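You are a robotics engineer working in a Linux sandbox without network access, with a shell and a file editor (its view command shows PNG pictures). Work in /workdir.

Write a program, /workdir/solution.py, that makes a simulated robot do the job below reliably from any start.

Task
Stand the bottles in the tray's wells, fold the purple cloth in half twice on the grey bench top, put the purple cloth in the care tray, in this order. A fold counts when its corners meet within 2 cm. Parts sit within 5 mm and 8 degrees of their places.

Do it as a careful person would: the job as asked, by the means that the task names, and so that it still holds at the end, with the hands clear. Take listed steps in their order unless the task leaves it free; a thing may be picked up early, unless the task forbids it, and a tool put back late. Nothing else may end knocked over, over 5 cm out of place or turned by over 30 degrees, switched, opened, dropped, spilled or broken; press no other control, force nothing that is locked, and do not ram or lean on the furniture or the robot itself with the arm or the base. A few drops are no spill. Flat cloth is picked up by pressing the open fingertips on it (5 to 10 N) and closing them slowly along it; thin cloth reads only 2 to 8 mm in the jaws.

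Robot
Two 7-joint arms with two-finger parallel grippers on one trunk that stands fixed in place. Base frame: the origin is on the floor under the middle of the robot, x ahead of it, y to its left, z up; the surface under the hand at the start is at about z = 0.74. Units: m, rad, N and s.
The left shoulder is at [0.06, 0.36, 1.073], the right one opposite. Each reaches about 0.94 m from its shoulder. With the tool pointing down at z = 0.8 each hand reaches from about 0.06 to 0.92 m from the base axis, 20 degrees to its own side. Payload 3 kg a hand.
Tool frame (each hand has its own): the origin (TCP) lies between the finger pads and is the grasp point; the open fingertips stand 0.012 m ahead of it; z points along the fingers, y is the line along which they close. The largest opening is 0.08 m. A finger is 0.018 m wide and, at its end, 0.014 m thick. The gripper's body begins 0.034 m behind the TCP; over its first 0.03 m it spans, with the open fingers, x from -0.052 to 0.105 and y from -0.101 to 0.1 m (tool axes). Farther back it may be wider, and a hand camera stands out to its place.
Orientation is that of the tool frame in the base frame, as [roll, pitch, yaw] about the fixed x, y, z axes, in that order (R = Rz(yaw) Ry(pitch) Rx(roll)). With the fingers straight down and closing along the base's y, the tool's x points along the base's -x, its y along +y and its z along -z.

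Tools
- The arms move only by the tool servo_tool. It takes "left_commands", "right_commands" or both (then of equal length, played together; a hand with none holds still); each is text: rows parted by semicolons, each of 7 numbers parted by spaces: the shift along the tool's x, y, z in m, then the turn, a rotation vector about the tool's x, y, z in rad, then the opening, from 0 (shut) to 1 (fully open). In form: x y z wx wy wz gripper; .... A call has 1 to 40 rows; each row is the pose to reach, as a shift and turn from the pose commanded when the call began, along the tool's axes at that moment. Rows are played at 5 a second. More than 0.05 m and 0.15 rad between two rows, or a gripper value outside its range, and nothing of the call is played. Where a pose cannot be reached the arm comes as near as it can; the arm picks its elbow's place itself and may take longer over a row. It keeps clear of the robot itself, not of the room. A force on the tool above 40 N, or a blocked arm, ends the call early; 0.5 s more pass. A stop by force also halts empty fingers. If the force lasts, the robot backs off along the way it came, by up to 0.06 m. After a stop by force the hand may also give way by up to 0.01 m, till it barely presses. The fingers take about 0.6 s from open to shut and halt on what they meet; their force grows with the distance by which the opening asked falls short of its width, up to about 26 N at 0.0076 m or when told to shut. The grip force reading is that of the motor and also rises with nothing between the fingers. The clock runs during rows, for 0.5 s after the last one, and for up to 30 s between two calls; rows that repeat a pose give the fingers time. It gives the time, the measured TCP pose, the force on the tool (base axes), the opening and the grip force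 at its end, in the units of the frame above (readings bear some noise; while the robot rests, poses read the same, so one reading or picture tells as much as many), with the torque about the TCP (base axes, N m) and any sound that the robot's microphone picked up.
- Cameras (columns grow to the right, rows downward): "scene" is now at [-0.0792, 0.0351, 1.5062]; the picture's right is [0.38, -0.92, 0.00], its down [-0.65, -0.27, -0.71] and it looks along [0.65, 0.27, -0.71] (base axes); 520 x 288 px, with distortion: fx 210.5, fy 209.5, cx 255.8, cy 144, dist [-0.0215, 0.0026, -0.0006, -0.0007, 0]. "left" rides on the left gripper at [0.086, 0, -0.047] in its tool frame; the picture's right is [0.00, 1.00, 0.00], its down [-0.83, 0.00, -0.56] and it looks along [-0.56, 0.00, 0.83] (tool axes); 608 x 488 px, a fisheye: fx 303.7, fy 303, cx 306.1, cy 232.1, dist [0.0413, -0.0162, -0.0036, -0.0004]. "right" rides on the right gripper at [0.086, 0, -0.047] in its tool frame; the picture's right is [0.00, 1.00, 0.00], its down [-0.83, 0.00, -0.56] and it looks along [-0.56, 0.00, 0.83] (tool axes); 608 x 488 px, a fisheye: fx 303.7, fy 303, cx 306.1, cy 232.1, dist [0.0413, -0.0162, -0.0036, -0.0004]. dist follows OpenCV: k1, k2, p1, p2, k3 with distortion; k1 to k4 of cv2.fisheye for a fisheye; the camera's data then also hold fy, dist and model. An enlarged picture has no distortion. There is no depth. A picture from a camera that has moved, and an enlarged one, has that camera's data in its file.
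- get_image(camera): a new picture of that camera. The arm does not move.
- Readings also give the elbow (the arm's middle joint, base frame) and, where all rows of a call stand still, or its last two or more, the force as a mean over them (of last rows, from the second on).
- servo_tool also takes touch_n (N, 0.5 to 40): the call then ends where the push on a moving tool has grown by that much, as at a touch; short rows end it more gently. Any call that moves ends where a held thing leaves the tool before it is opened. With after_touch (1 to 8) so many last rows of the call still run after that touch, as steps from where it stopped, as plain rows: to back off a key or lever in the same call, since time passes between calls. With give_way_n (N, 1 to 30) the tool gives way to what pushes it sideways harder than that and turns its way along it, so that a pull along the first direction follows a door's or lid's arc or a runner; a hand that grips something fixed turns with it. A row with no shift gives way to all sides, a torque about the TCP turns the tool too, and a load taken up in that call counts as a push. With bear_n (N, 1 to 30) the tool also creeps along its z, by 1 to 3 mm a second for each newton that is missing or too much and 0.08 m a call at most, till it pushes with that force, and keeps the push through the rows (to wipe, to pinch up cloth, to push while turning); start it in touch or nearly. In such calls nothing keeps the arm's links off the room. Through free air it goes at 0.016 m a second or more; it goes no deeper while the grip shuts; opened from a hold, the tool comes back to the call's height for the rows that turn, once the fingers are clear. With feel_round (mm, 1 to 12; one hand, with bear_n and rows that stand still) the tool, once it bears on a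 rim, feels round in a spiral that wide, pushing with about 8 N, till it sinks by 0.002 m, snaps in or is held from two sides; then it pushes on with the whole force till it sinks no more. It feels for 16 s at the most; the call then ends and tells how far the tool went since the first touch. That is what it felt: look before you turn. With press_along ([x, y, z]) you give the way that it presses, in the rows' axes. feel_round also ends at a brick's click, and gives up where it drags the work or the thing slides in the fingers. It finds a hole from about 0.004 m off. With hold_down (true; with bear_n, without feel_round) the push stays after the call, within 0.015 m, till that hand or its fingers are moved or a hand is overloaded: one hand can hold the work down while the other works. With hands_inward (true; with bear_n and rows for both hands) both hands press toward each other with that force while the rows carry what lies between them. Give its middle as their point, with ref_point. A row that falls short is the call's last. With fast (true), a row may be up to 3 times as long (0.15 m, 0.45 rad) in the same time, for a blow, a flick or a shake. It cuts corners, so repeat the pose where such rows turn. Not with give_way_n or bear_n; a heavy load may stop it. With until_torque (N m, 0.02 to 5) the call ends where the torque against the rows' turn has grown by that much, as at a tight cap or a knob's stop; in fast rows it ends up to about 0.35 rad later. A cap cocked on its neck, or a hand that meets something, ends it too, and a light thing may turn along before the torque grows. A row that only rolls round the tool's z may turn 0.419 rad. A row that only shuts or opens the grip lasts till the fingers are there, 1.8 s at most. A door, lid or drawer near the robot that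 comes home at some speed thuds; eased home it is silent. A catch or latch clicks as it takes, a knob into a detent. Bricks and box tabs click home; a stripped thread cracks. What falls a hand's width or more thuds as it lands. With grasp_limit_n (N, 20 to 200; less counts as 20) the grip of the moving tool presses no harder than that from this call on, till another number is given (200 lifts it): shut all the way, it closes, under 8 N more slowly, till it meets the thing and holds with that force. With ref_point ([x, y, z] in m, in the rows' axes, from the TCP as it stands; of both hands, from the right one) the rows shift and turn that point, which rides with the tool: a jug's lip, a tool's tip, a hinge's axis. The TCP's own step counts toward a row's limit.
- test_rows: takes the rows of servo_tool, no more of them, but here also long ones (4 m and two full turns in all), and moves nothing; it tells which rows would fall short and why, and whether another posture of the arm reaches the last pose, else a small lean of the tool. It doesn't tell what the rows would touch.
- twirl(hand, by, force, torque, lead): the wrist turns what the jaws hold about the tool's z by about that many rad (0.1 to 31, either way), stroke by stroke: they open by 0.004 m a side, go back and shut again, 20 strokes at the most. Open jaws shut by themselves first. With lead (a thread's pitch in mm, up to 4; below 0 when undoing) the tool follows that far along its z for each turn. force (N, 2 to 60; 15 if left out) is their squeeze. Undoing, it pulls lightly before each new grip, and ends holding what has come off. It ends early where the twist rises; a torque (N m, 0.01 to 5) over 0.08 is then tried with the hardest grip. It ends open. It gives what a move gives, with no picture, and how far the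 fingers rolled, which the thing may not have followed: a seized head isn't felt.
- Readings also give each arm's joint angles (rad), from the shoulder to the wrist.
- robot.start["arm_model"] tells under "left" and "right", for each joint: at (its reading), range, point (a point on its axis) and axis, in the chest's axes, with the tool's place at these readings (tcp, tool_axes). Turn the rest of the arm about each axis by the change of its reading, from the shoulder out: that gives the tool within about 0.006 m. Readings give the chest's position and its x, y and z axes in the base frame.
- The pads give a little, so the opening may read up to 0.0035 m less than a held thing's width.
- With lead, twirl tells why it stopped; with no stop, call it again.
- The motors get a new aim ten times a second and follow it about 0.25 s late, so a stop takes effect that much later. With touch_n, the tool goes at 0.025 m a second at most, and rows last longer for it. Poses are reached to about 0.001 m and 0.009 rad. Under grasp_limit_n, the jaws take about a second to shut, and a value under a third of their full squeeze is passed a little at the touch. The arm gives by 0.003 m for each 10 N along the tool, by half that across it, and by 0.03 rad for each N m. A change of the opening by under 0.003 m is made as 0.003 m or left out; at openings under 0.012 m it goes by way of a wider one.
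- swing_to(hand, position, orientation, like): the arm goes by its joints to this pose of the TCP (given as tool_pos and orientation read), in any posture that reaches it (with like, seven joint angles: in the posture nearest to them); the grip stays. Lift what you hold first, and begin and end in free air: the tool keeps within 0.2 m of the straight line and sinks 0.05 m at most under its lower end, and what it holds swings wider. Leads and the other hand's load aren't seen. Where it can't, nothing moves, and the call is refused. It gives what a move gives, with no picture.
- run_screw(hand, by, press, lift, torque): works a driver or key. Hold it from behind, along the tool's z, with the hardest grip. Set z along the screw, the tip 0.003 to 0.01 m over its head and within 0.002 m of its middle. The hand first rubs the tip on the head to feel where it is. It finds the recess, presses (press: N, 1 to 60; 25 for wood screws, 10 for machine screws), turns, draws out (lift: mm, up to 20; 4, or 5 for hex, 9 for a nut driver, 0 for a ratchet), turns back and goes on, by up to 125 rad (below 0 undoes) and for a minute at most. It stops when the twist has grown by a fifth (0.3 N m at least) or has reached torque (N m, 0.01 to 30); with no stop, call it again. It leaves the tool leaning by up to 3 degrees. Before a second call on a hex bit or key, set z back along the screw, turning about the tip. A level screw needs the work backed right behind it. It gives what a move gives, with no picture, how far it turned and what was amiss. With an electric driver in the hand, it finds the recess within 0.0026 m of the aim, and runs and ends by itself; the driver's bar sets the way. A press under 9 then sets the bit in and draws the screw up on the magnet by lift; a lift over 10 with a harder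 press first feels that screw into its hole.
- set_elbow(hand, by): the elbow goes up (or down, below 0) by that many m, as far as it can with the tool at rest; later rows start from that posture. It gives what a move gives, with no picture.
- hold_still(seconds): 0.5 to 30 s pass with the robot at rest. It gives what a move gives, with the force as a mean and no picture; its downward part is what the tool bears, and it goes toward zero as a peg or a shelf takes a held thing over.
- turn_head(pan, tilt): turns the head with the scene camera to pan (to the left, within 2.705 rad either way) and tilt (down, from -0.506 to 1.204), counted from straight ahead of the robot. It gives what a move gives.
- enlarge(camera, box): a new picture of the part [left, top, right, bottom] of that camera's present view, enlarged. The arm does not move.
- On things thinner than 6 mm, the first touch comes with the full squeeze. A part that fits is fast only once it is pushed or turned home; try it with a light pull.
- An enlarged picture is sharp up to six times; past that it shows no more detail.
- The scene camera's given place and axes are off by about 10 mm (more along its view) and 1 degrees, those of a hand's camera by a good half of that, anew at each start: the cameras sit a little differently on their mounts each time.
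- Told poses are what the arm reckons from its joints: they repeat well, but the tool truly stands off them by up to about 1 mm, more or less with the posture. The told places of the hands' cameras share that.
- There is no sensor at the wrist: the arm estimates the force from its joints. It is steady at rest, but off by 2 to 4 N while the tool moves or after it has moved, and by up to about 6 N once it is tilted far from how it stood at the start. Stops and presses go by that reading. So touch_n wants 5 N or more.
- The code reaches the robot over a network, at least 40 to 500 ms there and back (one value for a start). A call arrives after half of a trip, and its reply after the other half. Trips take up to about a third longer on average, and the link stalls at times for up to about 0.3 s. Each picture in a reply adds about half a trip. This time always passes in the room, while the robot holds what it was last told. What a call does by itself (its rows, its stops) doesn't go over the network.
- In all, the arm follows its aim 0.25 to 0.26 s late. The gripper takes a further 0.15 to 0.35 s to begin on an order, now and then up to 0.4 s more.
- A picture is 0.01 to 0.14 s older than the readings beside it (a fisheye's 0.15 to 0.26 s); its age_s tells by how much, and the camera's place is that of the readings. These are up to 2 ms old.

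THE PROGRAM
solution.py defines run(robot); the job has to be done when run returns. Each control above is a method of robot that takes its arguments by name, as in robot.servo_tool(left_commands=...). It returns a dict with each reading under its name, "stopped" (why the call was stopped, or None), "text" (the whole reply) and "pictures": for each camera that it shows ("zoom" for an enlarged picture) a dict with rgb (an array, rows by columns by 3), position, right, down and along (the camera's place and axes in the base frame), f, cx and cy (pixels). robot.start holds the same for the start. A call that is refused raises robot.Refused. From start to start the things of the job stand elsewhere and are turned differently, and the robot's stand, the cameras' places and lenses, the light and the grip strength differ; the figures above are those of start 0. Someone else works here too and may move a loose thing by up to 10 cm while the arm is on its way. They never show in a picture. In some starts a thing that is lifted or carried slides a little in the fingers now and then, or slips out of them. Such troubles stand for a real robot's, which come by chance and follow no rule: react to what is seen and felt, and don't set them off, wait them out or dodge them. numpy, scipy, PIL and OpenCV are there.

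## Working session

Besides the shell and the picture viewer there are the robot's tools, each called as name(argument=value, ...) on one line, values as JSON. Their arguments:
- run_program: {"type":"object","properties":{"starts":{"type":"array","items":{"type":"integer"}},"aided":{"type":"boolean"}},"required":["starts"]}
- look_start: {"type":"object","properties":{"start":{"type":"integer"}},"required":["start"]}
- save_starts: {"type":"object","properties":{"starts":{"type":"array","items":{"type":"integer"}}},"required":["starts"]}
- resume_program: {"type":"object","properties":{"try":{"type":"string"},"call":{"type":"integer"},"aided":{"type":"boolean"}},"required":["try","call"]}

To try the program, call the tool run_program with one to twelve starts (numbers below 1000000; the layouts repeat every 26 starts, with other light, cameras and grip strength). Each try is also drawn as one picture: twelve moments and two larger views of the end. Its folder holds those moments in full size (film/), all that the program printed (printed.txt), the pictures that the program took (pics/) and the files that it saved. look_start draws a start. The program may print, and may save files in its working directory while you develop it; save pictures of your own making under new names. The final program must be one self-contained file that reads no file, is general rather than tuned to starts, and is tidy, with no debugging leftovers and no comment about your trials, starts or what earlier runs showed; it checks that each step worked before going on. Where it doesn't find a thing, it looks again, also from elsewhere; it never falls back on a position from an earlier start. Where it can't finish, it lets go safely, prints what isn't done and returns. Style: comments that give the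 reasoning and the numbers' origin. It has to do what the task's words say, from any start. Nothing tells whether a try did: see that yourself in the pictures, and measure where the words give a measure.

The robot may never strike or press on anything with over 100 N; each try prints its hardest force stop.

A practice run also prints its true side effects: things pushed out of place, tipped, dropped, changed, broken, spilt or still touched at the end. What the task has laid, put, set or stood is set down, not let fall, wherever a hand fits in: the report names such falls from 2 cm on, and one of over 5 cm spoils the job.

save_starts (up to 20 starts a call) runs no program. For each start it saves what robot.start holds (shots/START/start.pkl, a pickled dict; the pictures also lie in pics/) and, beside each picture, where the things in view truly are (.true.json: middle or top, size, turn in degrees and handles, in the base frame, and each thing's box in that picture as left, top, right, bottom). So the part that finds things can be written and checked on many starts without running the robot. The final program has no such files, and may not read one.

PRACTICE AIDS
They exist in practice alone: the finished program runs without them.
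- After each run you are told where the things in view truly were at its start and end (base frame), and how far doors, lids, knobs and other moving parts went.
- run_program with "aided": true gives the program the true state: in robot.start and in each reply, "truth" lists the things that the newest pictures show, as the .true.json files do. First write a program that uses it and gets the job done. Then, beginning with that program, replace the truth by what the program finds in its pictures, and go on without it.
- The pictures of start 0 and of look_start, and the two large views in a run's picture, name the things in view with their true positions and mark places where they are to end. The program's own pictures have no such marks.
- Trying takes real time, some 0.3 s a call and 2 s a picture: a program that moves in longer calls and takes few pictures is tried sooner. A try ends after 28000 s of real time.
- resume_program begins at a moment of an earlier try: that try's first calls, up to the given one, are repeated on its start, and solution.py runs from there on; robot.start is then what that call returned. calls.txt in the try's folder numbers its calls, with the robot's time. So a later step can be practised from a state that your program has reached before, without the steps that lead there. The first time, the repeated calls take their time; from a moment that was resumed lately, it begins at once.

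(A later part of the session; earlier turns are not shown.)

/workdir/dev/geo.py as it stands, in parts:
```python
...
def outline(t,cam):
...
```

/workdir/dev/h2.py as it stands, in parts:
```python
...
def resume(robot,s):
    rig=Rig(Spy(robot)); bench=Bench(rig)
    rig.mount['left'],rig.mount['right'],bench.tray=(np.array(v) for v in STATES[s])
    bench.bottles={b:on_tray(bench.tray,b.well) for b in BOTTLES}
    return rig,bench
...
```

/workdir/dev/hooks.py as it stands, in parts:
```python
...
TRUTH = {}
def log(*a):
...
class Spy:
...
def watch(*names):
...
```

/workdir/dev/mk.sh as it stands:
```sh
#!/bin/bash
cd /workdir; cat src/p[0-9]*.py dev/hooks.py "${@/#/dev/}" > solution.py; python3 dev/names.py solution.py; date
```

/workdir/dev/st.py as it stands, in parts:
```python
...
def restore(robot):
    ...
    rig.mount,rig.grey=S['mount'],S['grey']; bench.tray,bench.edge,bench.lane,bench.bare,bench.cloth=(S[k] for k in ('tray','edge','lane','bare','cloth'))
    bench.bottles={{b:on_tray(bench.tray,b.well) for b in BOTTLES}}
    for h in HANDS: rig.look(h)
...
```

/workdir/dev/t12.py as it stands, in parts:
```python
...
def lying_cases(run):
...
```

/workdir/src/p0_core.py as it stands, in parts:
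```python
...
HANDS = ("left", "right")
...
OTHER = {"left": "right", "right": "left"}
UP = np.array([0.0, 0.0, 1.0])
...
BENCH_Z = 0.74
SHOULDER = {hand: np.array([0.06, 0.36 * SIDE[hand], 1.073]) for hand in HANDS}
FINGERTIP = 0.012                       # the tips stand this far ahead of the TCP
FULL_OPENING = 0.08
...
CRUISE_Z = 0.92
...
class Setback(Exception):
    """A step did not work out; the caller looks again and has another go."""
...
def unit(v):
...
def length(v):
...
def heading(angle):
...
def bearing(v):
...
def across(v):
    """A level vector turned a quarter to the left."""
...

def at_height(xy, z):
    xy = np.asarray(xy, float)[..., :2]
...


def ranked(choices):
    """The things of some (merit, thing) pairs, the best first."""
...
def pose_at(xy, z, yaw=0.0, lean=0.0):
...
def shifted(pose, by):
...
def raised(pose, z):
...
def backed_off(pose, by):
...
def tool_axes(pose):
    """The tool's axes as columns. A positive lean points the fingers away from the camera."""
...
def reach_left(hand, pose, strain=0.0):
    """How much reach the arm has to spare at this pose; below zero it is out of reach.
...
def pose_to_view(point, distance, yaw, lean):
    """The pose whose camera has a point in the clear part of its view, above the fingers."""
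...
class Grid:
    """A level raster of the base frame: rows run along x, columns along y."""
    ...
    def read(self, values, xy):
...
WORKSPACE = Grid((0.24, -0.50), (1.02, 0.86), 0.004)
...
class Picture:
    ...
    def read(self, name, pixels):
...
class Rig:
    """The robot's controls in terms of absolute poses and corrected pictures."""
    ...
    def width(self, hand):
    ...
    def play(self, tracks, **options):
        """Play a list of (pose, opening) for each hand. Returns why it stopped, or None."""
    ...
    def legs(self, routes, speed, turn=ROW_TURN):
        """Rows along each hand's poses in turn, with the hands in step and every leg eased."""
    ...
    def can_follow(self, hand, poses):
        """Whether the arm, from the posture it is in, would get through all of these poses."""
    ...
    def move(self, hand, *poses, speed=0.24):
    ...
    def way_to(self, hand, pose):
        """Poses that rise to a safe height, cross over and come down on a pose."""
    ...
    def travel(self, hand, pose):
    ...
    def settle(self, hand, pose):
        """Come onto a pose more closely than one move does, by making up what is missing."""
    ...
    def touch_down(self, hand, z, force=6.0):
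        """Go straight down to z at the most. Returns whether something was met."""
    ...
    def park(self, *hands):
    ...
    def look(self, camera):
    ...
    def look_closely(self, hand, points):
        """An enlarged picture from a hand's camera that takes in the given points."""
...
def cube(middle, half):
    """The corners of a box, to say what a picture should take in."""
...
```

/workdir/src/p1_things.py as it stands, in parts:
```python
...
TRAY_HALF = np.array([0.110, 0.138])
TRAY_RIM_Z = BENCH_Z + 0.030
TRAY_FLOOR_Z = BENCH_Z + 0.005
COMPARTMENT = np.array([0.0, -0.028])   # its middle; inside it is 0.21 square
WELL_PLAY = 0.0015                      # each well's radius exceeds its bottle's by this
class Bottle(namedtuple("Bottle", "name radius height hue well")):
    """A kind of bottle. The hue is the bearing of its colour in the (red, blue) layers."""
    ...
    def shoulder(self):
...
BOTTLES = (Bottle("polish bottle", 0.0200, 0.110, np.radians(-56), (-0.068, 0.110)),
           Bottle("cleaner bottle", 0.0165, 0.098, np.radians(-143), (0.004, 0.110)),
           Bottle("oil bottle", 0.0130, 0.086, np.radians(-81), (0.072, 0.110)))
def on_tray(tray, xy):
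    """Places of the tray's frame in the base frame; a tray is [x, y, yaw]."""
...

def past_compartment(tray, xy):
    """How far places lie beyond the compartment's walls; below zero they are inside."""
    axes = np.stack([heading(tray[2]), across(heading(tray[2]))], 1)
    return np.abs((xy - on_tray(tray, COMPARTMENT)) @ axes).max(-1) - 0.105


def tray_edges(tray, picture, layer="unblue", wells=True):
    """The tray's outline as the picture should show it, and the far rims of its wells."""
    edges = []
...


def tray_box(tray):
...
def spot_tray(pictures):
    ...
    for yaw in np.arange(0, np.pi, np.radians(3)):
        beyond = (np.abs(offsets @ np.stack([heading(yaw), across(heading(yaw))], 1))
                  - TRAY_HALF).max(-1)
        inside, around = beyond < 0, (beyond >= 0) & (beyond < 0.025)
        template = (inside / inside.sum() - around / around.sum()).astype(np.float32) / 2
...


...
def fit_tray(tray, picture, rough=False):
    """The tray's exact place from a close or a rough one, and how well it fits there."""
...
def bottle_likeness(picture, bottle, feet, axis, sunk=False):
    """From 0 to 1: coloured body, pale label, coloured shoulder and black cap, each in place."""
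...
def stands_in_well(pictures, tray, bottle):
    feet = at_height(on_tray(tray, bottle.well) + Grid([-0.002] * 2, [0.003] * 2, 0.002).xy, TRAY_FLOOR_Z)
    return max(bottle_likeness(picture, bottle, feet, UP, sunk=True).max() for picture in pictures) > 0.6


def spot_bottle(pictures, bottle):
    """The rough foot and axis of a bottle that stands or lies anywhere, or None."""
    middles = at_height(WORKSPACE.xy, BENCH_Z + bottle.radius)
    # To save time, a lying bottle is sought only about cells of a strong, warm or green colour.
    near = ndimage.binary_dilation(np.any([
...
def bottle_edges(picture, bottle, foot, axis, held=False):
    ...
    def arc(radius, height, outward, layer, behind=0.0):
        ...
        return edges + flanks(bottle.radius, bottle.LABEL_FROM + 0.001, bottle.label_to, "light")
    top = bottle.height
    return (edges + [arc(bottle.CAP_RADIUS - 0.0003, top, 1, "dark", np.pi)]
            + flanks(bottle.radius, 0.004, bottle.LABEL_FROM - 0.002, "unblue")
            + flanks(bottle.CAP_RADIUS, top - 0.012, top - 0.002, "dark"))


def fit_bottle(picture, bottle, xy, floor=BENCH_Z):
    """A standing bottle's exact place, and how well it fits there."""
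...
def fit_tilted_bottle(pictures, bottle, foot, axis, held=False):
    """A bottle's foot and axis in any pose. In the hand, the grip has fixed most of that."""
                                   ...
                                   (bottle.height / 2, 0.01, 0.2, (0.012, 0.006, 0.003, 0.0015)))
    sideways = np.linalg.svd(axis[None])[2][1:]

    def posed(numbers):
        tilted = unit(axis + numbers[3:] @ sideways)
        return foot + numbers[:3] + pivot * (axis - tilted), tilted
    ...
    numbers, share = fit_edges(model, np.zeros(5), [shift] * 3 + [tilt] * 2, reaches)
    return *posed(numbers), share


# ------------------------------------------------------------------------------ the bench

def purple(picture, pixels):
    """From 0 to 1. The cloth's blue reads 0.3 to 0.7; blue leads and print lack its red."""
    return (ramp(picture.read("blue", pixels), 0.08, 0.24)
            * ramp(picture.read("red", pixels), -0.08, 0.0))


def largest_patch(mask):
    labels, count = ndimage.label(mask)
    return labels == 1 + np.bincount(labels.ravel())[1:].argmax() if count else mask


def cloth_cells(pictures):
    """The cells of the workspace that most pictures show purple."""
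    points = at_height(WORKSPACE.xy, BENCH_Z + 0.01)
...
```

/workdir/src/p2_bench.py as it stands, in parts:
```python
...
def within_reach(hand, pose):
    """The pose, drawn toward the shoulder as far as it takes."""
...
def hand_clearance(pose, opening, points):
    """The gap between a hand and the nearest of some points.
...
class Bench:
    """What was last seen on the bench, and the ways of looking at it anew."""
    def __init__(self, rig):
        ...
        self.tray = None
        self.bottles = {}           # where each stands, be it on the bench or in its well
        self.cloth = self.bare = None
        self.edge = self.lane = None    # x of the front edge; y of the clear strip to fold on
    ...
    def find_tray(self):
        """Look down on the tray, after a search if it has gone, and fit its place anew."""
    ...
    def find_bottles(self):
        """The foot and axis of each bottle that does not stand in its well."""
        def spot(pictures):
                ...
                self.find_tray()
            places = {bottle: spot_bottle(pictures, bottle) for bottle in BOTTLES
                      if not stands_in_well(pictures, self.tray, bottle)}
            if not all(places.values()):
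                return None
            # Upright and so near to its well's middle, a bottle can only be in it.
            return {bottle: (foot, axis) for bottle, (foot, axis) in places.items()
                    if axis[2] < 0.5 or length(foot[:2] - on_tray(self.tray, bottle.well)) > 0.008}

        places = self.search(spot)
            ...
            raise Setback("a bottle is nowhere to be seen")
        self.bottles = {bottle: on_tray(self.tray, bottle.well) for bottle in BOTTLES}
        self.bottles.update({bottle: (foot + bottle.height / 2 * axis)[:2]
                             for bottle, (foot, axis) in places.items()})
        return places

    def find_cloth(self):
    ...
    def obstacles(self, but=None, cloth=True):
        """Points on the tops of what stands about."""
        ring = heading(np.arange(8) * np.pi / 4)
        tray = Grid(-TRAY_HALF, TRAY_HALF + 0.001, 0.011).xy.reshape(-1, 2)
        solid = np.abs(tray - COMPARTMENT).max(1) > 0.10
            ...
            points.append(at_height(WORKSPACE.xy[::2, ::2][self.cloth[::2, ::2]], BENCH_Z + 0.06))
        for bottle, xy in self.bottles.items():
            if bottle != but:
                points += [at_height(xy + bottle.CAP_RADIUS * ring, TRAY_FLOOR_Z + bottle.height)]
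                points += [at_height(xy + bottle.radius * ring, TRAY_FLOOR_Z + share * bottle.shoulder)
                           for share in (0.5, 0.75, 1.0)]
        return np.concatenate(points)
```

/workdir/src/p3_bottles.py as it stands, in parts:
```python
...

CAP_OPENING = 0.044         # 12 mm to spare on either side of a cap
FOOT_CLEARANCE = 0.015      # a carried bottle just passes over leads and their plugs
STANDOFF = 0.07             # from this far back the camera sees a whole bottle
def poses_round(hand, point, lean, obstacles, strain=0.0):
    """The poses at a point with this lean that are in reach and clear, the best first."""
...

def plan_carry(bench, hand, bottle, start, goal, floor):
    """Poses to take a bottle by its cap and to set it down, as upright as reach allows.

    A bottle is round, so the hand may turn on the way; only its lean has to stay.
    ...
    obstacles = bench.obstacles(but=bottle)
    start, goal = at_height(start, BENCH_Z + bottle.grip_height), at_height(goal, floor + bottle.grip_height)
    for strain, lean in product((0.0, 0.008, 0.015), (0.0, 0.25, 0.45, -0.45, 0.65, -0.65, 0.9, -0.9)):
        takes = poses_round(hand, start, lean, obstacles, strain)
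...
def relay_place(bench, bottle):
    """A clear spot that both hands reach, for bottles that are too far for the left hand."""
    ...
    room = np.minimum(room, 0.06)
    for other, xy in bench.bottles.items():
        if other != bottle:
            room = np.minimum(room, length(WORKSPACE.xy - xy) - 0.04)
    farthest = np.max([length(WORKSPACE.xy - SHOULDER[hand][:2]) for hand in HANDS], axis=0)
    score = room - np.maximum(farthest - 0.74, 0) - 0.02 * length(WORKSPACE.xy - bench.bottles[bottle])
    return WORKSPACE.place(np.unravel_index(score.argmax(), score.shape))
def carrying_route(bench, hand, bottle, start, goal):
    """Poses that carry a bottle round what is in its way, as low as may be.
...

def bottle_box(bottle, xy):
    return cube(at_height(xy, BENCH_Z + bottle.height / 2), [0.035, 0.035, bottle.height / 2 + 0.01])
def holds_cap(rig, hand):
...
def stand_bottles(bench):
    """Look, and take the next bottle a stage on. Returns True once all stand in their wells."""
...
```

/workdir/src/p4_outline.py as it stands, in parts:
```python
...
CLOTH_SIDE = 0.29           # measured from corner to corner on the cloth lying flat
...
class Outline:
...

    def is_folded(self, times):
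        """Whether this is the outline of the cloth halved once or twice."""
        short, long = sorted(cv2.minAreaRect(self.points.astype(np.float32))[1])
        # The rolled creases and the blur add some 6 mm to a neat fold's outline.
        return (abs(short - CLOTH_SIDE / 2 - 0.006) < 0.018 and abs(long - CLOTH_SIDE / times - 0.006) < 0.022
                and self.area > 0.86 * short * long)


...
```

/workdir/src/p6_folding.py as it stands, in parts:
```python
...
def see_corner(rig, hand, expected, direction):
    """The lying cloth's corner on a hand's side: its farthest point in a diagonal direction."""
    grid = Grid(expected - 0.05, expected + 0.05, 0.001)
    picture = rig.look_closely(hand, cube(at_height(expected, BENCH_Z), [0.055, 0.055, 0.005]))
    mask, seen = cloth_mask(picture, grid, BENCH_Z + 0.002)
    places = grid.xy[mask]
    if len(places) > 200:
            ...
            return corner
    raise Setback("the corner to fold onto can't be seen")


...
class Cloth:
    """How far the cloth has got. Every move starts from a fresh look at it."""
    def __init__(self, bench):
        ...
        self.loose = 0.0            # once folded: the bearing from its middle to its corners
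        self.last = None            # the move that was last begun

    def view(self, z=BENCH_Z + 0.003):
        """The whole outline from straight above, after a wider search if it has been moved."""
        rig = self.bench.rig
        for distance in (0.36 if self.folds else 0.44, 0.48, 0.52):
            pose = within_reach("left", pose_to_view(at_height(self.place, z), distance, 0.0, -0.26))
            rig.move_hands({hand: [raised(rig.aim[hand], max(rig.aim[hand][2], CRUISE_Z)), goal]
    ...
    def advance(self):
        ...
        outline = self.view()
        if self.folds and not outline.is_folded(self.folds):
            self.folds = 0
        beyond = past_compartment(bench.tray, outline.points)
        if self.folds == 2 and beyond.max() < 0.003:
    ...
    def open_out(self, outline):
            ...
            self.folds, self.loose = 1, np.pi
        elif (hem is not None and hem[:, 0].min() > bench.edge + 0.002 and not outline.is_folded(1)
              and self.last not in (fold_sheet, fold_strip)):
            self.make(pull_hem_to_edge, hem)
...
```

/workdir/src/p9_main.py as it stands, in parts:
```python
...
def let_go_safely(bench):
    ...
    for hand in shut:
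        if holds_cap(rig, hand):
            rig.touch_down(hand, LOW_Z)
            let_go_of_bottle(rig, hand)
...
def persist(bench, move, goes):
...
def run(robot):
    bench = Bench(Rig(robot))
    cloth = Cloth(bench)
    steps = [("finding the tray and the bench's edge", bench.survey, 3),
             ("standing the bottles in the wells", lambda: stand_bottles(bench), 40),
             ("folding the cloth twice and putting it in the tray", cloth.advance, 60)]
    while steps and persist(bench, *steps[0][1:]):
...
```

```bash
cd /workdir && for r in 058_start47 058_start28; do n=$(grep -n "pol) -> False" runs/$r/log.txt | tail -1 | cut -d: -f1); sed -n $((n-7)),$((n+16))p runs/$r/log.txt | cut -c1-170; done; grep -i -A12 "truly\|at the end" runs/058_start47/printed.txt | head -30
```

```text
  #129 get_image left
  #130 get_image right
  #131 t=215.1 l p=[0.3803, 0.3617, 1.1302] F=[1.2, 1.7, 0.3] w=0.0441 q=[-0.5, -0.8, 0.4, 2.6, 0.3, 1.4, -0.5]   
  #131 t=215.1 r p=[0.3802, -0.1595, 1.1307] F=[-1.3, 1.5, 0.7] w=0.0441 q=[-0.1, -0.7, 0.5, 2.5, 0.3, 1.3, 0.1]   
  #132 get_image left
  #133 get_image right
spot_tray () -> [0.68  0.44  0.838]
stands_in_well ([0.677 0.436 3.957], pol) -> False
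spot_bottle (pol) -> ([0.82  0.416 0.74 ], [0. 0. 1.])
stands_in_well ([0.677 0.436 3.957], cle) -> True
stands_in_well ([0.677 0.436 3.957], oil) -> True
plan_carry (left, pol, [0.82  0.416 0.74 ], [0.803 0.41 ], 0.7450) -> ([0.82  0.416 0.843 0.074 0.    0.   ], [0.803 0.41  0.848 0.067 0.    0.   ])
  #134 t=220.1 r p=[0.4026, -0.5795, 1.1015] F=[-0.8, 1.1, 0.4] w=0.0441 q=[-0.5, -0.5, -0.1, 2.5, -0.0, 1.1, -0.5]   
  #135 t=224.0 l p=[0.82, 0.4156, 0.9127] F=[0.5, -0.3, 1.4] w=0.0441 q=[-0.4, 0.9, 0.5, 1.2, -0.4, 1.2, 0.2]   
  #136 enlarge left
fit_bottle (pol, [0.82  0.416]) -> ([0.821 0.42 ], 0.1364)
SETBACK the polish bottle is not where it was seen #136
  #137 t=225.1 l p=[0.82, 0.4155, 0.9131] F=[0.5, -0.2, 1.4] w=0.0441 q=[-0.4, 0.9, 0.5, 1.2, -0.4, 1.2, 0.2]   
  #137 t=225.1 r p=[0.4027, -0.5793, 1.1016] F=[-0.3, 1.8, 0.6] w=0.0441 q=[-0.5, -0.5, -0.1, 2.5, -0.0, 1.1, -0.5]   
  #138 t=226.1 l p=[0.8201, 0.4157, 0.9205] F=[1.1, 0.1, -0.4] w=0.0441 q=[-0.4, 0.9, 0.5, 1.2, -0.4, 1.2, 0.2]   
  #138 t=226.1 r p=[0.4026, -0.5793, 1.1016] F=[-0.5, 1.8, 1.0] w=0.0441 q=[-0.5, -0.5, -0.1, 2.5, -0.0, 1.1, -0.5]   
  #139 t=230.0 l p=[0.38, 0.3608, 1.1298] F=[-0.1, 0.3, -0.4] w=0.0441 q=[-0.4, -1.1, 0.3, 2.9, 0.5, 1.0, -0.6]   
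  #139 t=230.0 r p=[0.377, -0.1593, 1.1285] F=[-0.7, -0.4, -1.3] w=0.0441 q=[0.0, -0.9, 0.6, 2.7, 0.4, 0.9, 0.0]   
  #140 get_image left
  #78 get_image left
  #79 get_image right
  #80 t=124.0 l p=[0.3791, 0.361, 1.1292] F=[1.3, 0.0, 1.4] w=0.0437 q=[-0.1, -0.8, 0.1, 2.6, 0.1, 1.3, -0.3]   
  #80 t=124.0 r p=[0.3791, -0.1602, 1.1286] F=[0.2, -1.2, 1.3] w=0.0439 q=[0.2, -0.6, 0.3, 2.5, 0.2, 1.3, 0.2]   
  #81 get_image left
  #82 get_image right
spot_tray () -> [0.576 0.42  0.942]
stands_in_well ([0.577 0.419 4.064], pol) -> False
spot_bottle (pol) -> ([0.716 0.408 0.74 ], [0. 0. 1.])
stands_in_well ([0.577 0.419 4.064], cle) -> True
stands_in_well ([0.577 0.419 4.064], oil) -> False
spot_bottle (oil) -> ([ 0.516 -0.056  0.74 ], [0. 0. 1.])
plan_carry (left, pol, [0.716 0.408 0.74 ], [0.706 0.407], 0.7450) -> ([0.716 0.408 0.843 0.073 0.    0.   ], [0.706 0.407 0.848 0.073 0.    0.   ])
  #83 t=130.5 r p=[0.3989, -0.5814, 1.0991] F=[0.7, -0.7, 0.6] w=0.0439 q=[-0.2, -0.5, -0.4, 2.5, -0.2, 1.2, -0.4]   
  #84 t=133.9 l p=[0.7155, 0.4092, 0.9126] F=[-0.5, 0.3, 0.7] w=0.0437 q=[-0.2, 0.5, 0.1, 1.8, -0.1, 0.8, 0.0]   
  #85 enlarge left
fit_bottle (pol, [0.716 0.408]) -> ([0.708 0.407], 0.6136)
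  #86 t=135.0 l p=[0.7072, 0.4082, 0.9128] F=[1.1, -0.7, 0.6] w=0.0437 q=[-0.2, 0.5, 0.1, 1.8, -0.1, 0.8, 0.0]   
  #87 enlarge left
fit_bottle (pol, [0.708 0.407]) -> ([0.708 0.407], 0.6364)
  #88 t=136.7 l p=[0.7078, 0.408, 0.8423] F=[1.3, -0.2, 0.8] w=0.0437 q=[-0.2, 0.6, 0.1, 1.8, -0.1, 0.7, 0.0]   
  #89 t=138.3 l p=[0.7086, 0.408, 0.8458] F=[-1.4, -0.5, 8.0] w=0.0193 q=[-0.2, 0.6, 0.1, 1.8, -0.1, 0.7, 0.0]   
CARRY left polish bottle [45, 45, 45]
  #90 t=139.9 l p=[0.7054, 0.408, 0.8881] F=[1.7, 0.6, -0.7] w=0.0193 q=[-0.2, 0.5, 0.1, 1.8, -0.1, 0.8, 0.0]   
```

```bash
cd /workdir && cp -r src src_058 && python3 - <<'E'
import re
def sub(path,old,new):
    s=open(path).read(); assert s.count(old)==1,(path,old[:60],s.count(old)); open(path,'w').write(s.replace(old,new))

# ---------------- p1
P='src/p1_things.py'
sub(P,'''def past_compartment(tray, xy):
    """How far places lie beyond the compartment's walls; below zero they are inside."""
    axes = np.stack([heading(tray[2]), across(heading(tray[2]))], 1)
    return np.abs((xy - on_tray(tray, COMPARTMENT)) @ axes).max(-1) - 0.105
''','''def past_tray(tray, xy, middle=(0, 0), half=TRAY_HALF):
    """How far places lie beyond the tray, or a rectangle on it; below zero they are inside."""
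    axes = np.stack([heading(tray[2]), across(heading(tray[2]))], 1)
    return (np.abs((xy - on_tray(tray, middle)) @ axes) - half).max(-1)


def past_compartment(tray, xy):
    return past_tray(tray, xy, COMPARTMENT, 0.105)


def ground(tray, xy):
    """The height of what a thing would rest on at these places."""
    return np.select([past_compartment(tray, xy) < 0, past_tray(tray, xy) < 0],
                     [TRAY_FLOOR_Z, TRAY_RIM_Z], BENCH_Z)
''')
sub(P,'''        beyond = (np.abs(offsets @ np.stack([heading(yaw), across(heading(yaw))], 1))
                  - TRAY_HALF).max(-1)
''','''        beyond = past_tray(np.array([0, 0, yaw]), offsets)
''')
sub(P,'''def spot_bottle(pictures, bottle):
    """The rough foot and axis of a bottle that stands or lies anywhere, or None."""
    middles = at_height(WORKSPACE.xy, BENCH_Z + bottle.radius)
''','''def spot_bottle(pictures, tray, bottle):
    """The rough foot and axis of a bottle that stands or lies anywhere, or None."""
    middles = at_height(WORKSPACE.xy, ground(tray, WORKSPACE.xy) + bottle.radius)
''')
sub(P,'''    top = bottle.height
    return (edges + [arc(bottle.CAP_RADIUS - 0.0003, top, 1, "dark", np.pi)]
''','''    top = bottle.height
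    far_rim = (picture.position - foot) @ axis > top
    return (edges + [arc(bottle.CAP_RADIUS - 0.0003, top, 1, "dark", np.pi * far_rim)]
''')
sub(P,'''def fit_bottle(picture, bottle, xy, floor=BENCH_Z):''','''def fit_bottle(picture, bottle, xy, floor):''')
sub(P,'''    return *posed(numbers), share

''','''    return *posed(numbers), share


def locate_bottle(pictures, bottle, near):
    """The foot, axis and fit of a bottle in any pose, with its shoulder within 3 cm of a place."""
    steps = np.arange(-0.03, 0.031, 0.005)
    shoulders = near + np.array(list(product(steps, repeat=3)))
    guesses = []
    for tilt in np.arange(0, 2.0, 0.26):
        for turn in np.linspace(0, 2 * np.pi, int(24 * np.sin(tilt)) + 1, endpoint=False):
            axis = at_height(np.sin(tilt) * heading(turn), np.cos(tilt))
            feet = shoulders - bottle.shoulder * axis
            weights = sum(bottle_likeness(picture, bottle, feet, axis) for picture in pictures)**6
            guesses.append((weights.sum(), (feet[weights >= 0.7 * weights.max()].mean(0), axis)))
    return max((fit_tilted_bottle(pictures, bottle, *guess) for guess in ranked(guesses)[:12]),
               key=lambda fit: fit[2])

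''')

# ---------------- p2
P='src/p2_bench.py'
sub(P,'''        self.bottles = {}           # where each stands, be it on the bench or in its well
''','''        self.bottles = {}           # the foot and axis of each, wherever it is
        self.seated = set()         # those that only a close look has shown to be in their wells
''')
sub(P,'''            places = {bottle: spot_bottle(pictures, bottle) for bottle in BOTTLES
                      if not stands_in_well(pictures, self.tray, bottle)}
            if not all(places.values()):
                return None
            # Upright and so near to its well's middle, a bottle can only be in it.
            return {bottle: (foot, axis) for bottle, (foot, axis) in places.items()
                    if axis[2] < 0.5 or length(foot[:2] - on_tray(self.tray, bottle.well)) > 0.008}
''','''            places = {bottle: spot_bottle(pictures, self.tray, bottle) for bottle in BOTTLES
                      if bottle not in self.seated and not stands_in_well(pictures, self.tray, bottle)}
            return places if all(places.values()) else None
''')
sub(P,'''        self.bottles = {bottle: on_tray(self.tray, bottle.well) for bottle in BOTTLES}
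        self.bottles.update({bottle: (foot + bottle.height / 2 * axis)[:2]
                             for bottle, (foot, axis) in places.items()})
        return places
''','''        self.bottles = {bottle: places.get(bottle, (well_floor(self.tray, bottle), UP))
                        for bottle in BOTTLES}
        return places

    def inspect_bottle(self, bottle):
        """The true foot and axis of a bottle that has fallen or is on the tray, from two sides."""
        rig = self.rig
        foot, axis = self.bottles[bottle]
        hand = "left" if foot[1] > 0 else "right"
        rig.park(OTHER[hand])
        middle, pictures = foot + bottle.height / 2 * axis, []
        for turn in (-0.7, 0.7):
            pose = pose_to_view(middle, 0.26, bearing(middle - SHOULDER[hand]) + turn, 0.1)
            rig.move(hand, within_reach(hand, raised(pose, max(pose[2], CRUISE_Z))))
            pictures.append(rig.look_closely(hand, cube(middle, 0.08)))
        rig.park(hand)
        foot, axis, share = max(locate_bottle(pictures, bottle, foot + bottle.shoulder * axis),
                                fit_tilted_bottle(pictures, bottle, well_floor(self.tray, bottle), UP),
                                key=lambda fit: fit[2])
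        if share < 0.35:
            raise Setback(f"the {bottle.name} can't be made out")
        return foot, axis
''')
sub(P,'''        ring = heading(np.arange(8) * np.pi / 4)
        tray = Grid''','''        tray = Grid''')
sub(P,'''        for bottle, xy in self.bottles.items():
            if bottle != but:
                points += [at_height(xy + bottle.CAP_RADIUS * ring, TRAY_FLOOR_Z + bottle.height)]
                points += [at_height(xy + bottle.radius * ring, TRAY_FLOOR_Z + share * bottle.shoulder)
                           for share in (0.5, 0.75, 1.0)]
''','''        for bottle, (foot, axis) in self.bottles.items():
            if bottle != but:
                ring = heading(np.arange(8) * np.pi / 4) @ square_to(axis)
                points += [foot + bottle.height * axis + bottle.CAP_RADIUS * ring]
                points += [foot + share * bottle.shoulder * axis + bottle.radius * ring
                           for share in np.linspace(0, 1, 5)]
''')
sub('src/p1_things.py','''def tray_edges(''','''def well_floor(tray, bottle):
    return at_height(on_tray(tray, bottle.well), TRAY_FLOOR_Z)


def tray_edges(''')
sub('src/p1_things.py','''    sideways = np.linalg.svd(axis[None])[2][1:]

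    def posed(numbers):
        tilted = unit(axis + numbers[3:] @ sideways)''','''    sideways = square_to(axis)

    def posed(numbers):
        tilted = unit(axis + numbers[3:] @ sideways)''')
sub('src/p1_things.py','''    feet = at_height(on_tray(tray, bottle.well) + Grid([-0.002] * 2, [0.003] * 2, 0.002).xy, TRAY_FLOOR_Z)
''','''    feet = well_floor(tray, bottle) + at_height(Grid([-0.002] * 2, [0.003] * 2, 0.002).xy, 0)
''')
sub('src/p0_core.py','''def at_height(xy, z):''','''def square_to(axis):
    """Two directions that are square to an axis and to each other."""
    return np.linalg.svd(axis[None])[2][1:]


def at_height(xy, z):''')

# ---------------- p3
P='src/p3_bottles.py'
s=open(P).read()
a=s.index('def bottle_box('); 
new='''def holds_bottle(rig, hand, radius=Bottle.CAP_RADIUS):
    """Whether the jaws are shut on a round thing of this radius. Their pads give by 1.5 mm."""
    return abs(rig.width(hand) - 2 * radius + 0.0015) < 0.004


def let_go_of_bottle(rig, hand):
    rig.grip({hand: min(rig.width(hand) + 2 * FINGER_ROOM, FULL_OPENING)})
    rig.move(hand, backed_off(rig.aim[hand], STANDOFF), speed=0.15)


def grip_bottle(rig, hand, bottle, pose, radius=Bottle.CAP_RADIUS):
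    rig.move(hand, pose, speed=0.15)
    rig.grip({hand: 0.0})
    if not holds_bottle(rig, hand, radius):
        let_go_of_bottle(rig, hand)
        raise Setback(f"the fingers missed the {bottle.name}")


def take_bottle(rig, hand, bottle, pose):
    """Come close, look again in case the bottle was moved meanwhile, and grip its cap."""
    rig.opening[hand] = CAP_OPENING
    rig.travel(hand, backed_off(pose, STANDOFF))
    floor, half = pose[2] - bottle.grip_height, bottle.height / 2
    for _ in range(3):
        picture = rig.look_closely(hand, cube(at_height(pose, floor + half), [0.035, 0.035, half + 0.01]))
        xy, share = fit_bottle(picture, bottle, pose[:2], floor)
        if share < 0.5:
            raise Setback(f"the {bottle.name} is not where it was seen")
        miss, pose = length(xy - pose[:2]), np.r_[xy, pose[2:]]
        if miss < 0.004:
            break
        rig.move(hand, backed_off(pose, STANDOFF))
    grip_bottle(rig, hand, bottle, pose)


def held_bottle(rig, hand, bottle):
    """The held bottle's foot, by a close look. It may have slid down and swung in the fingers."""
    grip = rig.pose(hand)[:3]
    picture = rig.look_closely(hand, cube(grip - (bottle.grip_height - 0.04) * UP, [0.03, 0.03, 0.04]))
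    guesses = [(grip - bottle.grip_height * UP, UP)]
    guesses += [(grip - (bottle.grip_height + 0.01) * axis, axis)
                for axis in unit(at_height(0.13 * heading(np.arange(6) * np.pi / 3), 1))]
    foot, _, share = max((fit_tilted_bottle([picture], bottle, *guess, held=True) for guess in guesses),
                         key=lambda fit: fit[2])
    # True fits have a share of 0.8 to 1; one that takes the wrong rim for the label's, 0.6 or so.
    return foot if share > 0.7 else guesses[0][0]


def carry_bottle(bench, hand, bottle, put):
    rig = bench.rig
    rig.move(hand, *carrying_route(bench, hand, bottle, rig.aim[hand], put))
    if not holds_bottle(rig, hand):
        raise Setback(f"the {bottle.name} slipped out of the fingers")


def set_on_bench(bench, hand, bottle, put):
    carry_bottle(bench, hand, bottle, put)
    bench.rig.touch_down(hand, put[2] - 0.003)
    let_go_of_bottle(bench.rig, hand)


def set_in_well(bench, bottle, put):
    """Line the held bottle up with its well by sight, and lower it. Returns whether it went in."""
    rig = bench.rig
    carry_bottle(bench, "left", bottle, put)
    # Seen by the same camera from the same place, well and bottle share their errors.
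    tray, share = fit_tray(bench.tray, rig.look_closely("left", tray_box(bench.tray)))
    middle = on_tray(tray if share > 0.4 else bench.tray, bottle.well)
    for nudge in ([0, 0], *(1.2 * WELL_PLAY * heading(np.arange(5) * 0.8 * np.pi))):
        foot = held_bottle(rig, "left", bottle)
        over = shifted(rig.pose("left"), middle + nudge - foot[:2])
        rig.move("left", over, speed=0.15)
        rig.settle("left", over)
        seated = over[2] - (foot[2] - TRAY_FLOOR_Z)
        rig.touch_down("left", seated - 0.004)
        if not holds_bottle(rig, "left"):
            raise Setback(f"the {bottle.name} slipped out of the fingers")
        # The well is 25 mm deep, so a bottle that has met the rim is that much too high.
        if rig.pose("left")[2] < seated + 0.012:
            let_go_of_bottle(rig, "left")
            return True
        rig.move("left", over, speed=0.15)
    return False


def righting_route(take, put):
    """Lift a fallen bottle over the tray's rim, swing it round to its new place, and tip it up."""
    high = max(take[2] + 0.06, put[2] + 0.015)
    return [raised(take, high), pose_at(put, high, put[3], take[4]), raised(put, high),
            shifted(put, [0, 0, 0.012])]


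def plan_righting(bench, bottle, foot, axis):
    """A hand, its poses and its hold's radius, to stand a fallen bottle on a clear spot by its cap.

    Where the cap can't be got at, the bottle is taken by its body and only laid there.
    """
    rig, place = bench.rig, relay_place(bench, bottle)
    # A hand that leans so far may meet the bench top itself.
    obstacles = np.vstack([bench.obstacles(but=bottle),
                           at_height(WORKSPACE.xy[::4, ::4].reshape(-1, 2), BENCH_Z)])
    fallen = np.arccos(axis[2])
    for along, radius, leans, turn, z in (
            (bottle.grip_height, bottle.CAP_RADIUS, (0.25, 0.0, 0.55), fallen, bottle.grip_height),
            (bottle.LABEL_FROM, bottle.radius, (0.0, -0.3, -0.6), 0.0, bottle.radius + 0.004)):
        hold = foot + along * axis
        hold[2] = max(hold[2], ground(bench.tray, hold[:2]) + FINGERTIP + 0.005)
        choices = []
        # The camera is beyond the cap's end or over the foot; the fingers lean toward the foot.
        for hand, beyond, lean, turns in product(HANDS, (1, -1), leans, (-1, 0, 1)):
            lean = min(lean, fallen)
            take = pose_at(hold, hold[2], bearing(-beyond * axis) + 2 * np.pi * turns, beyond * lean)
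            reach = min(reach_left(hand, pose, 0.008) for pose in (take, backed_off(take, STANDOFF)))
            if reach > 0 and hand_clearance(take, 2 * (radius + FINGER_ROOM), obstacles) > 0:
                for put in poses_round(hand, at_height(place, BENCH_Z + z), beyond * (lean - turn),
                                       obstacles)[::2]:
                    # The wrist has most to spare with the fingers pointing away from the shoulder.
                    outward = tool_axes(put)[:2, 2] @ unit(place - SHOULDER[hand][:2])
                    choices.append((3 * lean + beyond + outward - abs(put[3] - take[3]) / 3,
                                    (hand, take, put)))
        for hand, take, put in ranked(choices)[:20]:
            way = rig.way_to(hand, backed_off(take, STANDOFF))
            if rig.can_follow(hand, [*way, take, *righting_route(take, put), backed_off(put, STANDOFF)]):
                return hand, take, put, radius
    raise Setback(f"no hand can get at the fallen {bottle.name}")


def right_bottle(bench, bottle, foot, axis):
    """Stand a fallen bottle up again on the bench."""
    rig = bench.rig
    hand, take, put, radius = plan_righting(bench, bottle, foot, axis)
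    rig.opening[hand] = 2 * (radius + FINGER_ROOM)
    rig.travel(hand, backed_off(take, STANDOFF))
    grip_bottle(rig, hand, bottle, take, radius)
    rig.move(hand, *righting_route(take, put), speed=0.15)
    rig.touch_down(hand, put[2] - 0.005)
    let_go_of_bottle(rig, hand)


def move_bottle(bench, bottle, foot):
    """Take a standing bottle into its well, or else to where the left hand reaches it easily."""
    rig = bench.rig
    plan = plan_carry(bench, "left", bottle, foot, well_floor(bench.tray, bottle))
    if plan is not None and abs(plan[0][4]) < 0.3 and reach_left("left", plan[0]) > 0:
        rig.park("right")
        take_bottle(rig, "left", bottle, plan[0])
        taken = rig.aim["left"]
        if not set_in_well(bench, bottle, plan[1]):
            set_on_bench(bench, "left", bottle, taken)
            bench.find_tray()
            raise Setback(f"the {bottle.name} would not go into its well")
        return
    relay = at_height(relay_place(bench, bottle), BENCH_Z)
    plans = {hand: plan_carry(bench, hand, bottle, foot, relay) for hand in HANDS}
    able = [hand for hand in HANDS if plans[hand] is not None]
    if not able:
        raise Setback(f"no hand can get at the {bottle.name}")
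    hand = min(able, key=lambda hand: abs(plans[hand][0][4]) - reach_left(hand, plans[hand][0]))
    rig.park(OTHER[hand])
    take_bottle(rig, hand, bottle, plans[hand][0])
    set_on_bench(bench, hand, bottle, plans[hand][1])


class Bottles:
    """The bottle step. Every move starts from a fresh look over the bench."""

    def __init__(self, bench):
        self.bench = bench
        self.failures = dict.fromkeys(BOTTLES, 0)

    def advance(self):
        """Look, and take the next bottle a stage on. Returns True once all stand in their wells."""
        bench = self.bench
        places = bench.find_bottles()
        if not places:
            return True
        # One that has fallen or given trouble waits: the others may be in the hand's way.
        bottle = min(places, key=lambda bottle: self.failures[bottle] // 2 - places[bottle][1][2])
        foot, axis = places[bottle]
        self.failures[bottle] += 1
        if axis[2] < 0.5 or past_tray(bench.tray, foot[:2]) < 0.02 or self.failures[bottle] > 2:
            foot, axis = bench.inspect_bottle(bottle)
        if axis[2] < 0.985:
            right_bottle(bench, bottle, foot, axis)
        elif length(foot - well_floor(bench.tray, bottle)) < 0.008:
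            bench.seated.add(bottle)
        else:
            move_bottle(bench, bottle, foot)
        self.failures[bottle] = 0
        return False
'''
open(P,'w').write(s[:a]+new)
sub(P,'''CAP_OPENING = 0.044         # 12 mm to spare on either side of a cap
''','''FINGER_ROOM = 0.012         # what the open jaws leave on either side of a bottle
CAP_OPENING = 2 * (Bottle.CAP_RADIUS + FINGER_ROOM)
''')
sub(P,'''def plan_carry(bench, hand, bottle, start, goal, floor):
    """Poses to take a bottle by its cap and to set it down, as upright as reach allows.
''','''def plan_carry(bench, hand, bottle, start, goal):
    """Poses to take a bottle by its cap and to set its foot on a goal, as upright as reach allows.
''')
sub(P,'''    start, goal = at_height(start, BENCH_Z + bottle.grip_height), at_height(goal, floor + bottle.grip_height)
''','''    start, goal = start + bottle.grip_height * UP, goal + bottle.grip_height * UP
''')
sub(P,'''    for other, xy in bench.bottles.items():
        if other != bottle:
            room = np.minimum(room, length(WORKSPACE.xy - xy) - 0.04)
''','''    away = {other: length(WORKSPACE.xy - foot[:2]) for other, (foot, _) in bench.bottles.items()}
    room = np.min([room] + [away[other] - 0.04 for other in BOTTLES if other != bottle], axis=0)
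''')
sub(P,'''0.02 * length(WORKSPACE.xy - bench.bottles[bottle])''','''0.02 * away[bottle]''')

# ---------------- p9
P='src/p9_main.py'
sub(P,'''        if holds_cap(rig, hand):
''','''        if rig.width(hand) > 0.015:     # no wad of this cloth is so thick
''')
sub(P,'''    cloth = Cloth(bench)
''','')
sub(P,'lambda: stand_bottles(bench), 40','Bottles(bench).advance, 40')
sub(P,'cloth.advance, 60','Cloth(bench).advance, 60')

# ---------------- p4 / p6
P='src/p4_outline.py'
sub(P,'''    def is_folded(self, times):
        """Whether this is the outline of the cloth halved once or twice."""
        short, long = sorted(cv2.minAreaRect(self.points.astype(np.float32))[1])
        # The rolled creases and the blur add some 6 mm to a neat fold's outline.
        return (abs(short - CLOTH_SIDE / 2 - 0.006) < 0.018 and abs(long - CLOTH_SIDE / times - 0.006) < 0.022
                and self.area > 0.86 * short * long)
''','''    def is_folded(self, times, leeway):
        """Whether this is the outline of the cloth halved once or twice, with its corners together.

        Rolled creases and blur add 6 mm to a neat fold's outline. Layers that are out of line
        add about half as much as their corners are apart, and a second fold adds to the first.
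        """
        short, long = sorted(cv2.minAreaRect(self.points.astype(np.float32))[1])
        extra = np.array([short - CLOTH_SIDE / 2, long - CLOTH_SIDE / times]) - 0.006
        return (np.abs(extra).max() < 0.022 and extra[times - 1] < 0.0025 + 0.003 * times + leeway
                and self.area > 0.86 * short * long)
''')
P='src/p6_folding.py'
sub(P,'''    """The lying cloth's corner on a hand's side: its farthest point in a diagonal direction."""
''','''    """The lying cloth's corner on a hand's side: its farthest point in a diagonal direction.

    Low down the fingers may hide it; then it is taken to be where it was last seen.
    """
''')
sub(P,'''    raise Setback("the corner to fold onto can't be seen")
''','''    return expected
''')
sub(P,'''        self.last = None            # the move that was last begun

    def view(self, z=BENCH_Z + 0.003):
        """The whole outline from straight above, after a wider search if it has been moved."""
        rig = self.bench.rig
''','''        self.last = None            # the move that was last begun
        self.leeway = 0.0           # a doubtful fold is done over, but less readily each time

    def view(self):
        """The whole outline from straight above, after a wider search if it has been moved."""
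        rig, z = self.bench.rig, ground(self.bench.tray, self.place) + 0.003
''')
sub(P,'''        if self.folds and not outline.is_folded(self.folds):
            self.folds = 0
''','''        if self.folds and not outline.is_folded(self.folds, self.leeway):
            self.folds, self.leeway = 0, min(self.leeway + 0.001, 0.003)
''')
sub(P,'''not outline.is_folded(1)
''','''not outline.is_folded(1, 0.02)
''')
E
sed -i 's/bench.bottles={b:on_tray(bench.tray,b.well) for b in BOTTLES}/bench.bottles={b:(well_floor(bench.tray,b),UP) for b in BOTTLES}/' dev/h2.py
sed -i 's/bench.bottles={{b:on_tray(bench.tray,b.well) for b in BOTTLES}}/bench.bottles={{b:(well_floor(bench.tray,b),UP) for b in BOTTLES}}/' dev/st.py
grep -n "holds_cap\|grip_cap\|stand_bottles\|bottle_box" src/*.py dev/e1[02].py dev/h*.py; cat dev/names.py | head -30
```

```text
dev/e12.py:21:    print(persist(bench,lambda: stand_bottles(bench),40)); rig.park(*HANDS)
import symtable,builtins,sys
src=open(sys.argv[1]).read(); top=symtable.symtable(src,'s','exec')
defined={s.get_name() for s in top.get_symbols() if s.is_assigned() or s.is_imported() or s.is_namespace()}|set(dir(builtins))
used=set()
def walk(t):
    for s in t.get_symbols():
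        if s.is_referenced() and (s.is_global() or t is top):
            used.add(s.get_name())
            if s.get_name() not in defined: print('UNDEFINED',s.get_name(),'in',t.get_name())
    for c in t.get_children(): walk(c)
walk(top)
if len(sys.argv)>2: print('unused',sorted(defined-used-set(dir(builtins))))
```

```bash
cd /workdir && sed -i 's/lambda: stand_bottles(bench)/Bottles(bench).advance/' dev/e12.py && cat > dev/e13.py <<'E'
# let bottles go over the tray during the carry, then do the bottle step only
watch('locate_bottle')
_ib=Bench.inspect_bottle
def ib(self,bottle):
    try: r=_ib(self,bottle)
    finally:
        t=TRUTH.get(bottle.name); log('TRUE',{k:v for k,v in t.items() if k!='box'})
    log('INSPECT',bottle.name,r[0],r[1],'middle',r[0]+bottle.height/2*r[1],'in tray',past_compartment(self.tray,r[0][:2])); return r
Bench.inspect_bottle=ib
_siw=set_in_well; DROPS={}; RNG=[None]
def set_in_well(bench,bottle,put):
    rig=bench.rig; DROPS[bottle]=DROPS.get(bottle,0)+1
    if DROPS[bottle] not in (1,): return _siw(bench,bottle,put)
    R=RNG[0]; route=carrying_route(bench,'left',bottle,rig.aim['left'],put)
    tr=rig.legs({'left':list(route)},0.24)['left']
    P=np.array([p for p,_ in tr]); k=np.flatnonzero(past_tray(bench.tray,P[:,:2])<0.008)
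    k=int(R.choice(k[:-1] if len(k)>1 else k))
    rig.play({'left':tr[:k+1]})
    log('DROP',bottle.name,k,len(tr),(P[k,:2]-bench.tray[:2])@np.stack([heading(bench.tray[2]),across(heading(bench.tray[2]))],1))
    p=rig.aim['left']; d=np.r_[R.normal(size=2)*0.004,0,0,R.normal(size=2)*0.1]
    rig.play({'left':[(p+d,0.0),(p+d,0.0),(p+d,0.06),(p+d,0.06),(p+d,0.06)]})
    raise Setback('test drop')
def run(robot):
    c=[t for t in robot.start['truth'] if t['name']=='care tray'][0]['centre']; RNG[0]=np.random.default_rng(int(c[0]*1e4+c[1]*1e5))
    rig=Rig(Spy(robot)); bench=Bench(rig)
    persist(bench,bench.survey,3)
    print(persist(bench,Bottles(bench).advance,25)); rig.park(*HANDS)
E
cat > dev/t13.py <<'E'
exec(open('/workdir/dev/t12.py').read().split("if __name__=='__main__':\n    ims")[0])
for run,idx in (('058_start27',(0,2)),('058_start31',(0,1,2)),('058_start36',(0,1)),('058_start33',(0,1))):
    C=lying_cases('/workdir/runs/'+run)
    for i in idx:
        P,b,foot,axis,l=C[i]; t=time.process_time()
        f,a,s=locate_bottle(P,b,foot+b.shoulder*axis); print(b.name,f,a,'%.2f'%s,'%.1fs'%(time.process_time()-t),l.split('->')[1])
E
python3 dev/t13.py; dev/mk.sh h2.py e10.py e13.py
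```

```text
polish bottle [ 0.6177 -0.1438  0.7642] [ 0.977   0.2115 -0.0283] 0.61 2.8s  ([ 0.627 -0.147  0.745], [0.954 0.251 0.165], 0.3977)
polish bottle [ 0.6177 -0.1441  0.7642] [ 0.9769  0.212  -0.0268] 0.57 3.2s  ([ 0.619 -0.145  0.76 ], [0.974 0.222 0.037], 0.4034)
polish bottle [ 0.4958 -0.0948  0.7622] [-0.9909 -0.1335 -0.0188] 0.62 3.2s  ([ 0.495 -0.095  0.763], [-0.992 -0.128 -0.018], 0.5625)
cleaner bottle [ 0.6195 -0.0871  0.7557] [-0.6388 -0.7691  0.0199] 0.70 2.5s  ([ 0.619 -0.087  0.755], [-0.639 -0.769  0.02 ], 0.5739)
oil bottle [ 0.6363 -0.195   0.7531] [ 0.5036  0.8635 -0.0289] 0.80 2.3s  ([ 0.638 -0.191  0.741], [0.499 0.847 0.182], 0.5625)
polish bottle [ 0.6894 -0.1066  0.7643] [ 0.2448 -0.9691 -0.0289] 0.78 2.8s  ([ 0.692 -0.106  0.764], [ 0.226 -0.974 -0.037], 0.6932)
cleaner bottle [ 0.4674 -0.0698  0.7611] [-0.8534  0.5196 -0.0415] 0.83 2.7s  ([ 0.468 -0.068  0.758], [-0.865  0.501  0.006], 0.7386)
polish bottle [ 0.5935 -0.1506  0.7623] [-0.1985  0.9798 -0.0257] 0.86 2.9s  ([ 0.594 -0.15   0.76 ], [-0.217  0.976  0.017], 0.6705)
cleaner bottle [ 0.8134 -0.1445  0.7584] [ 0.9974 -0.0676 -0.0232] 0.74 2.9s  ([ 0.816 -0.145  0.751], [ 0.996 -0.063  0.068], 0.4943)
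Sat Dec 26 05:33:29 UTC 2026
```

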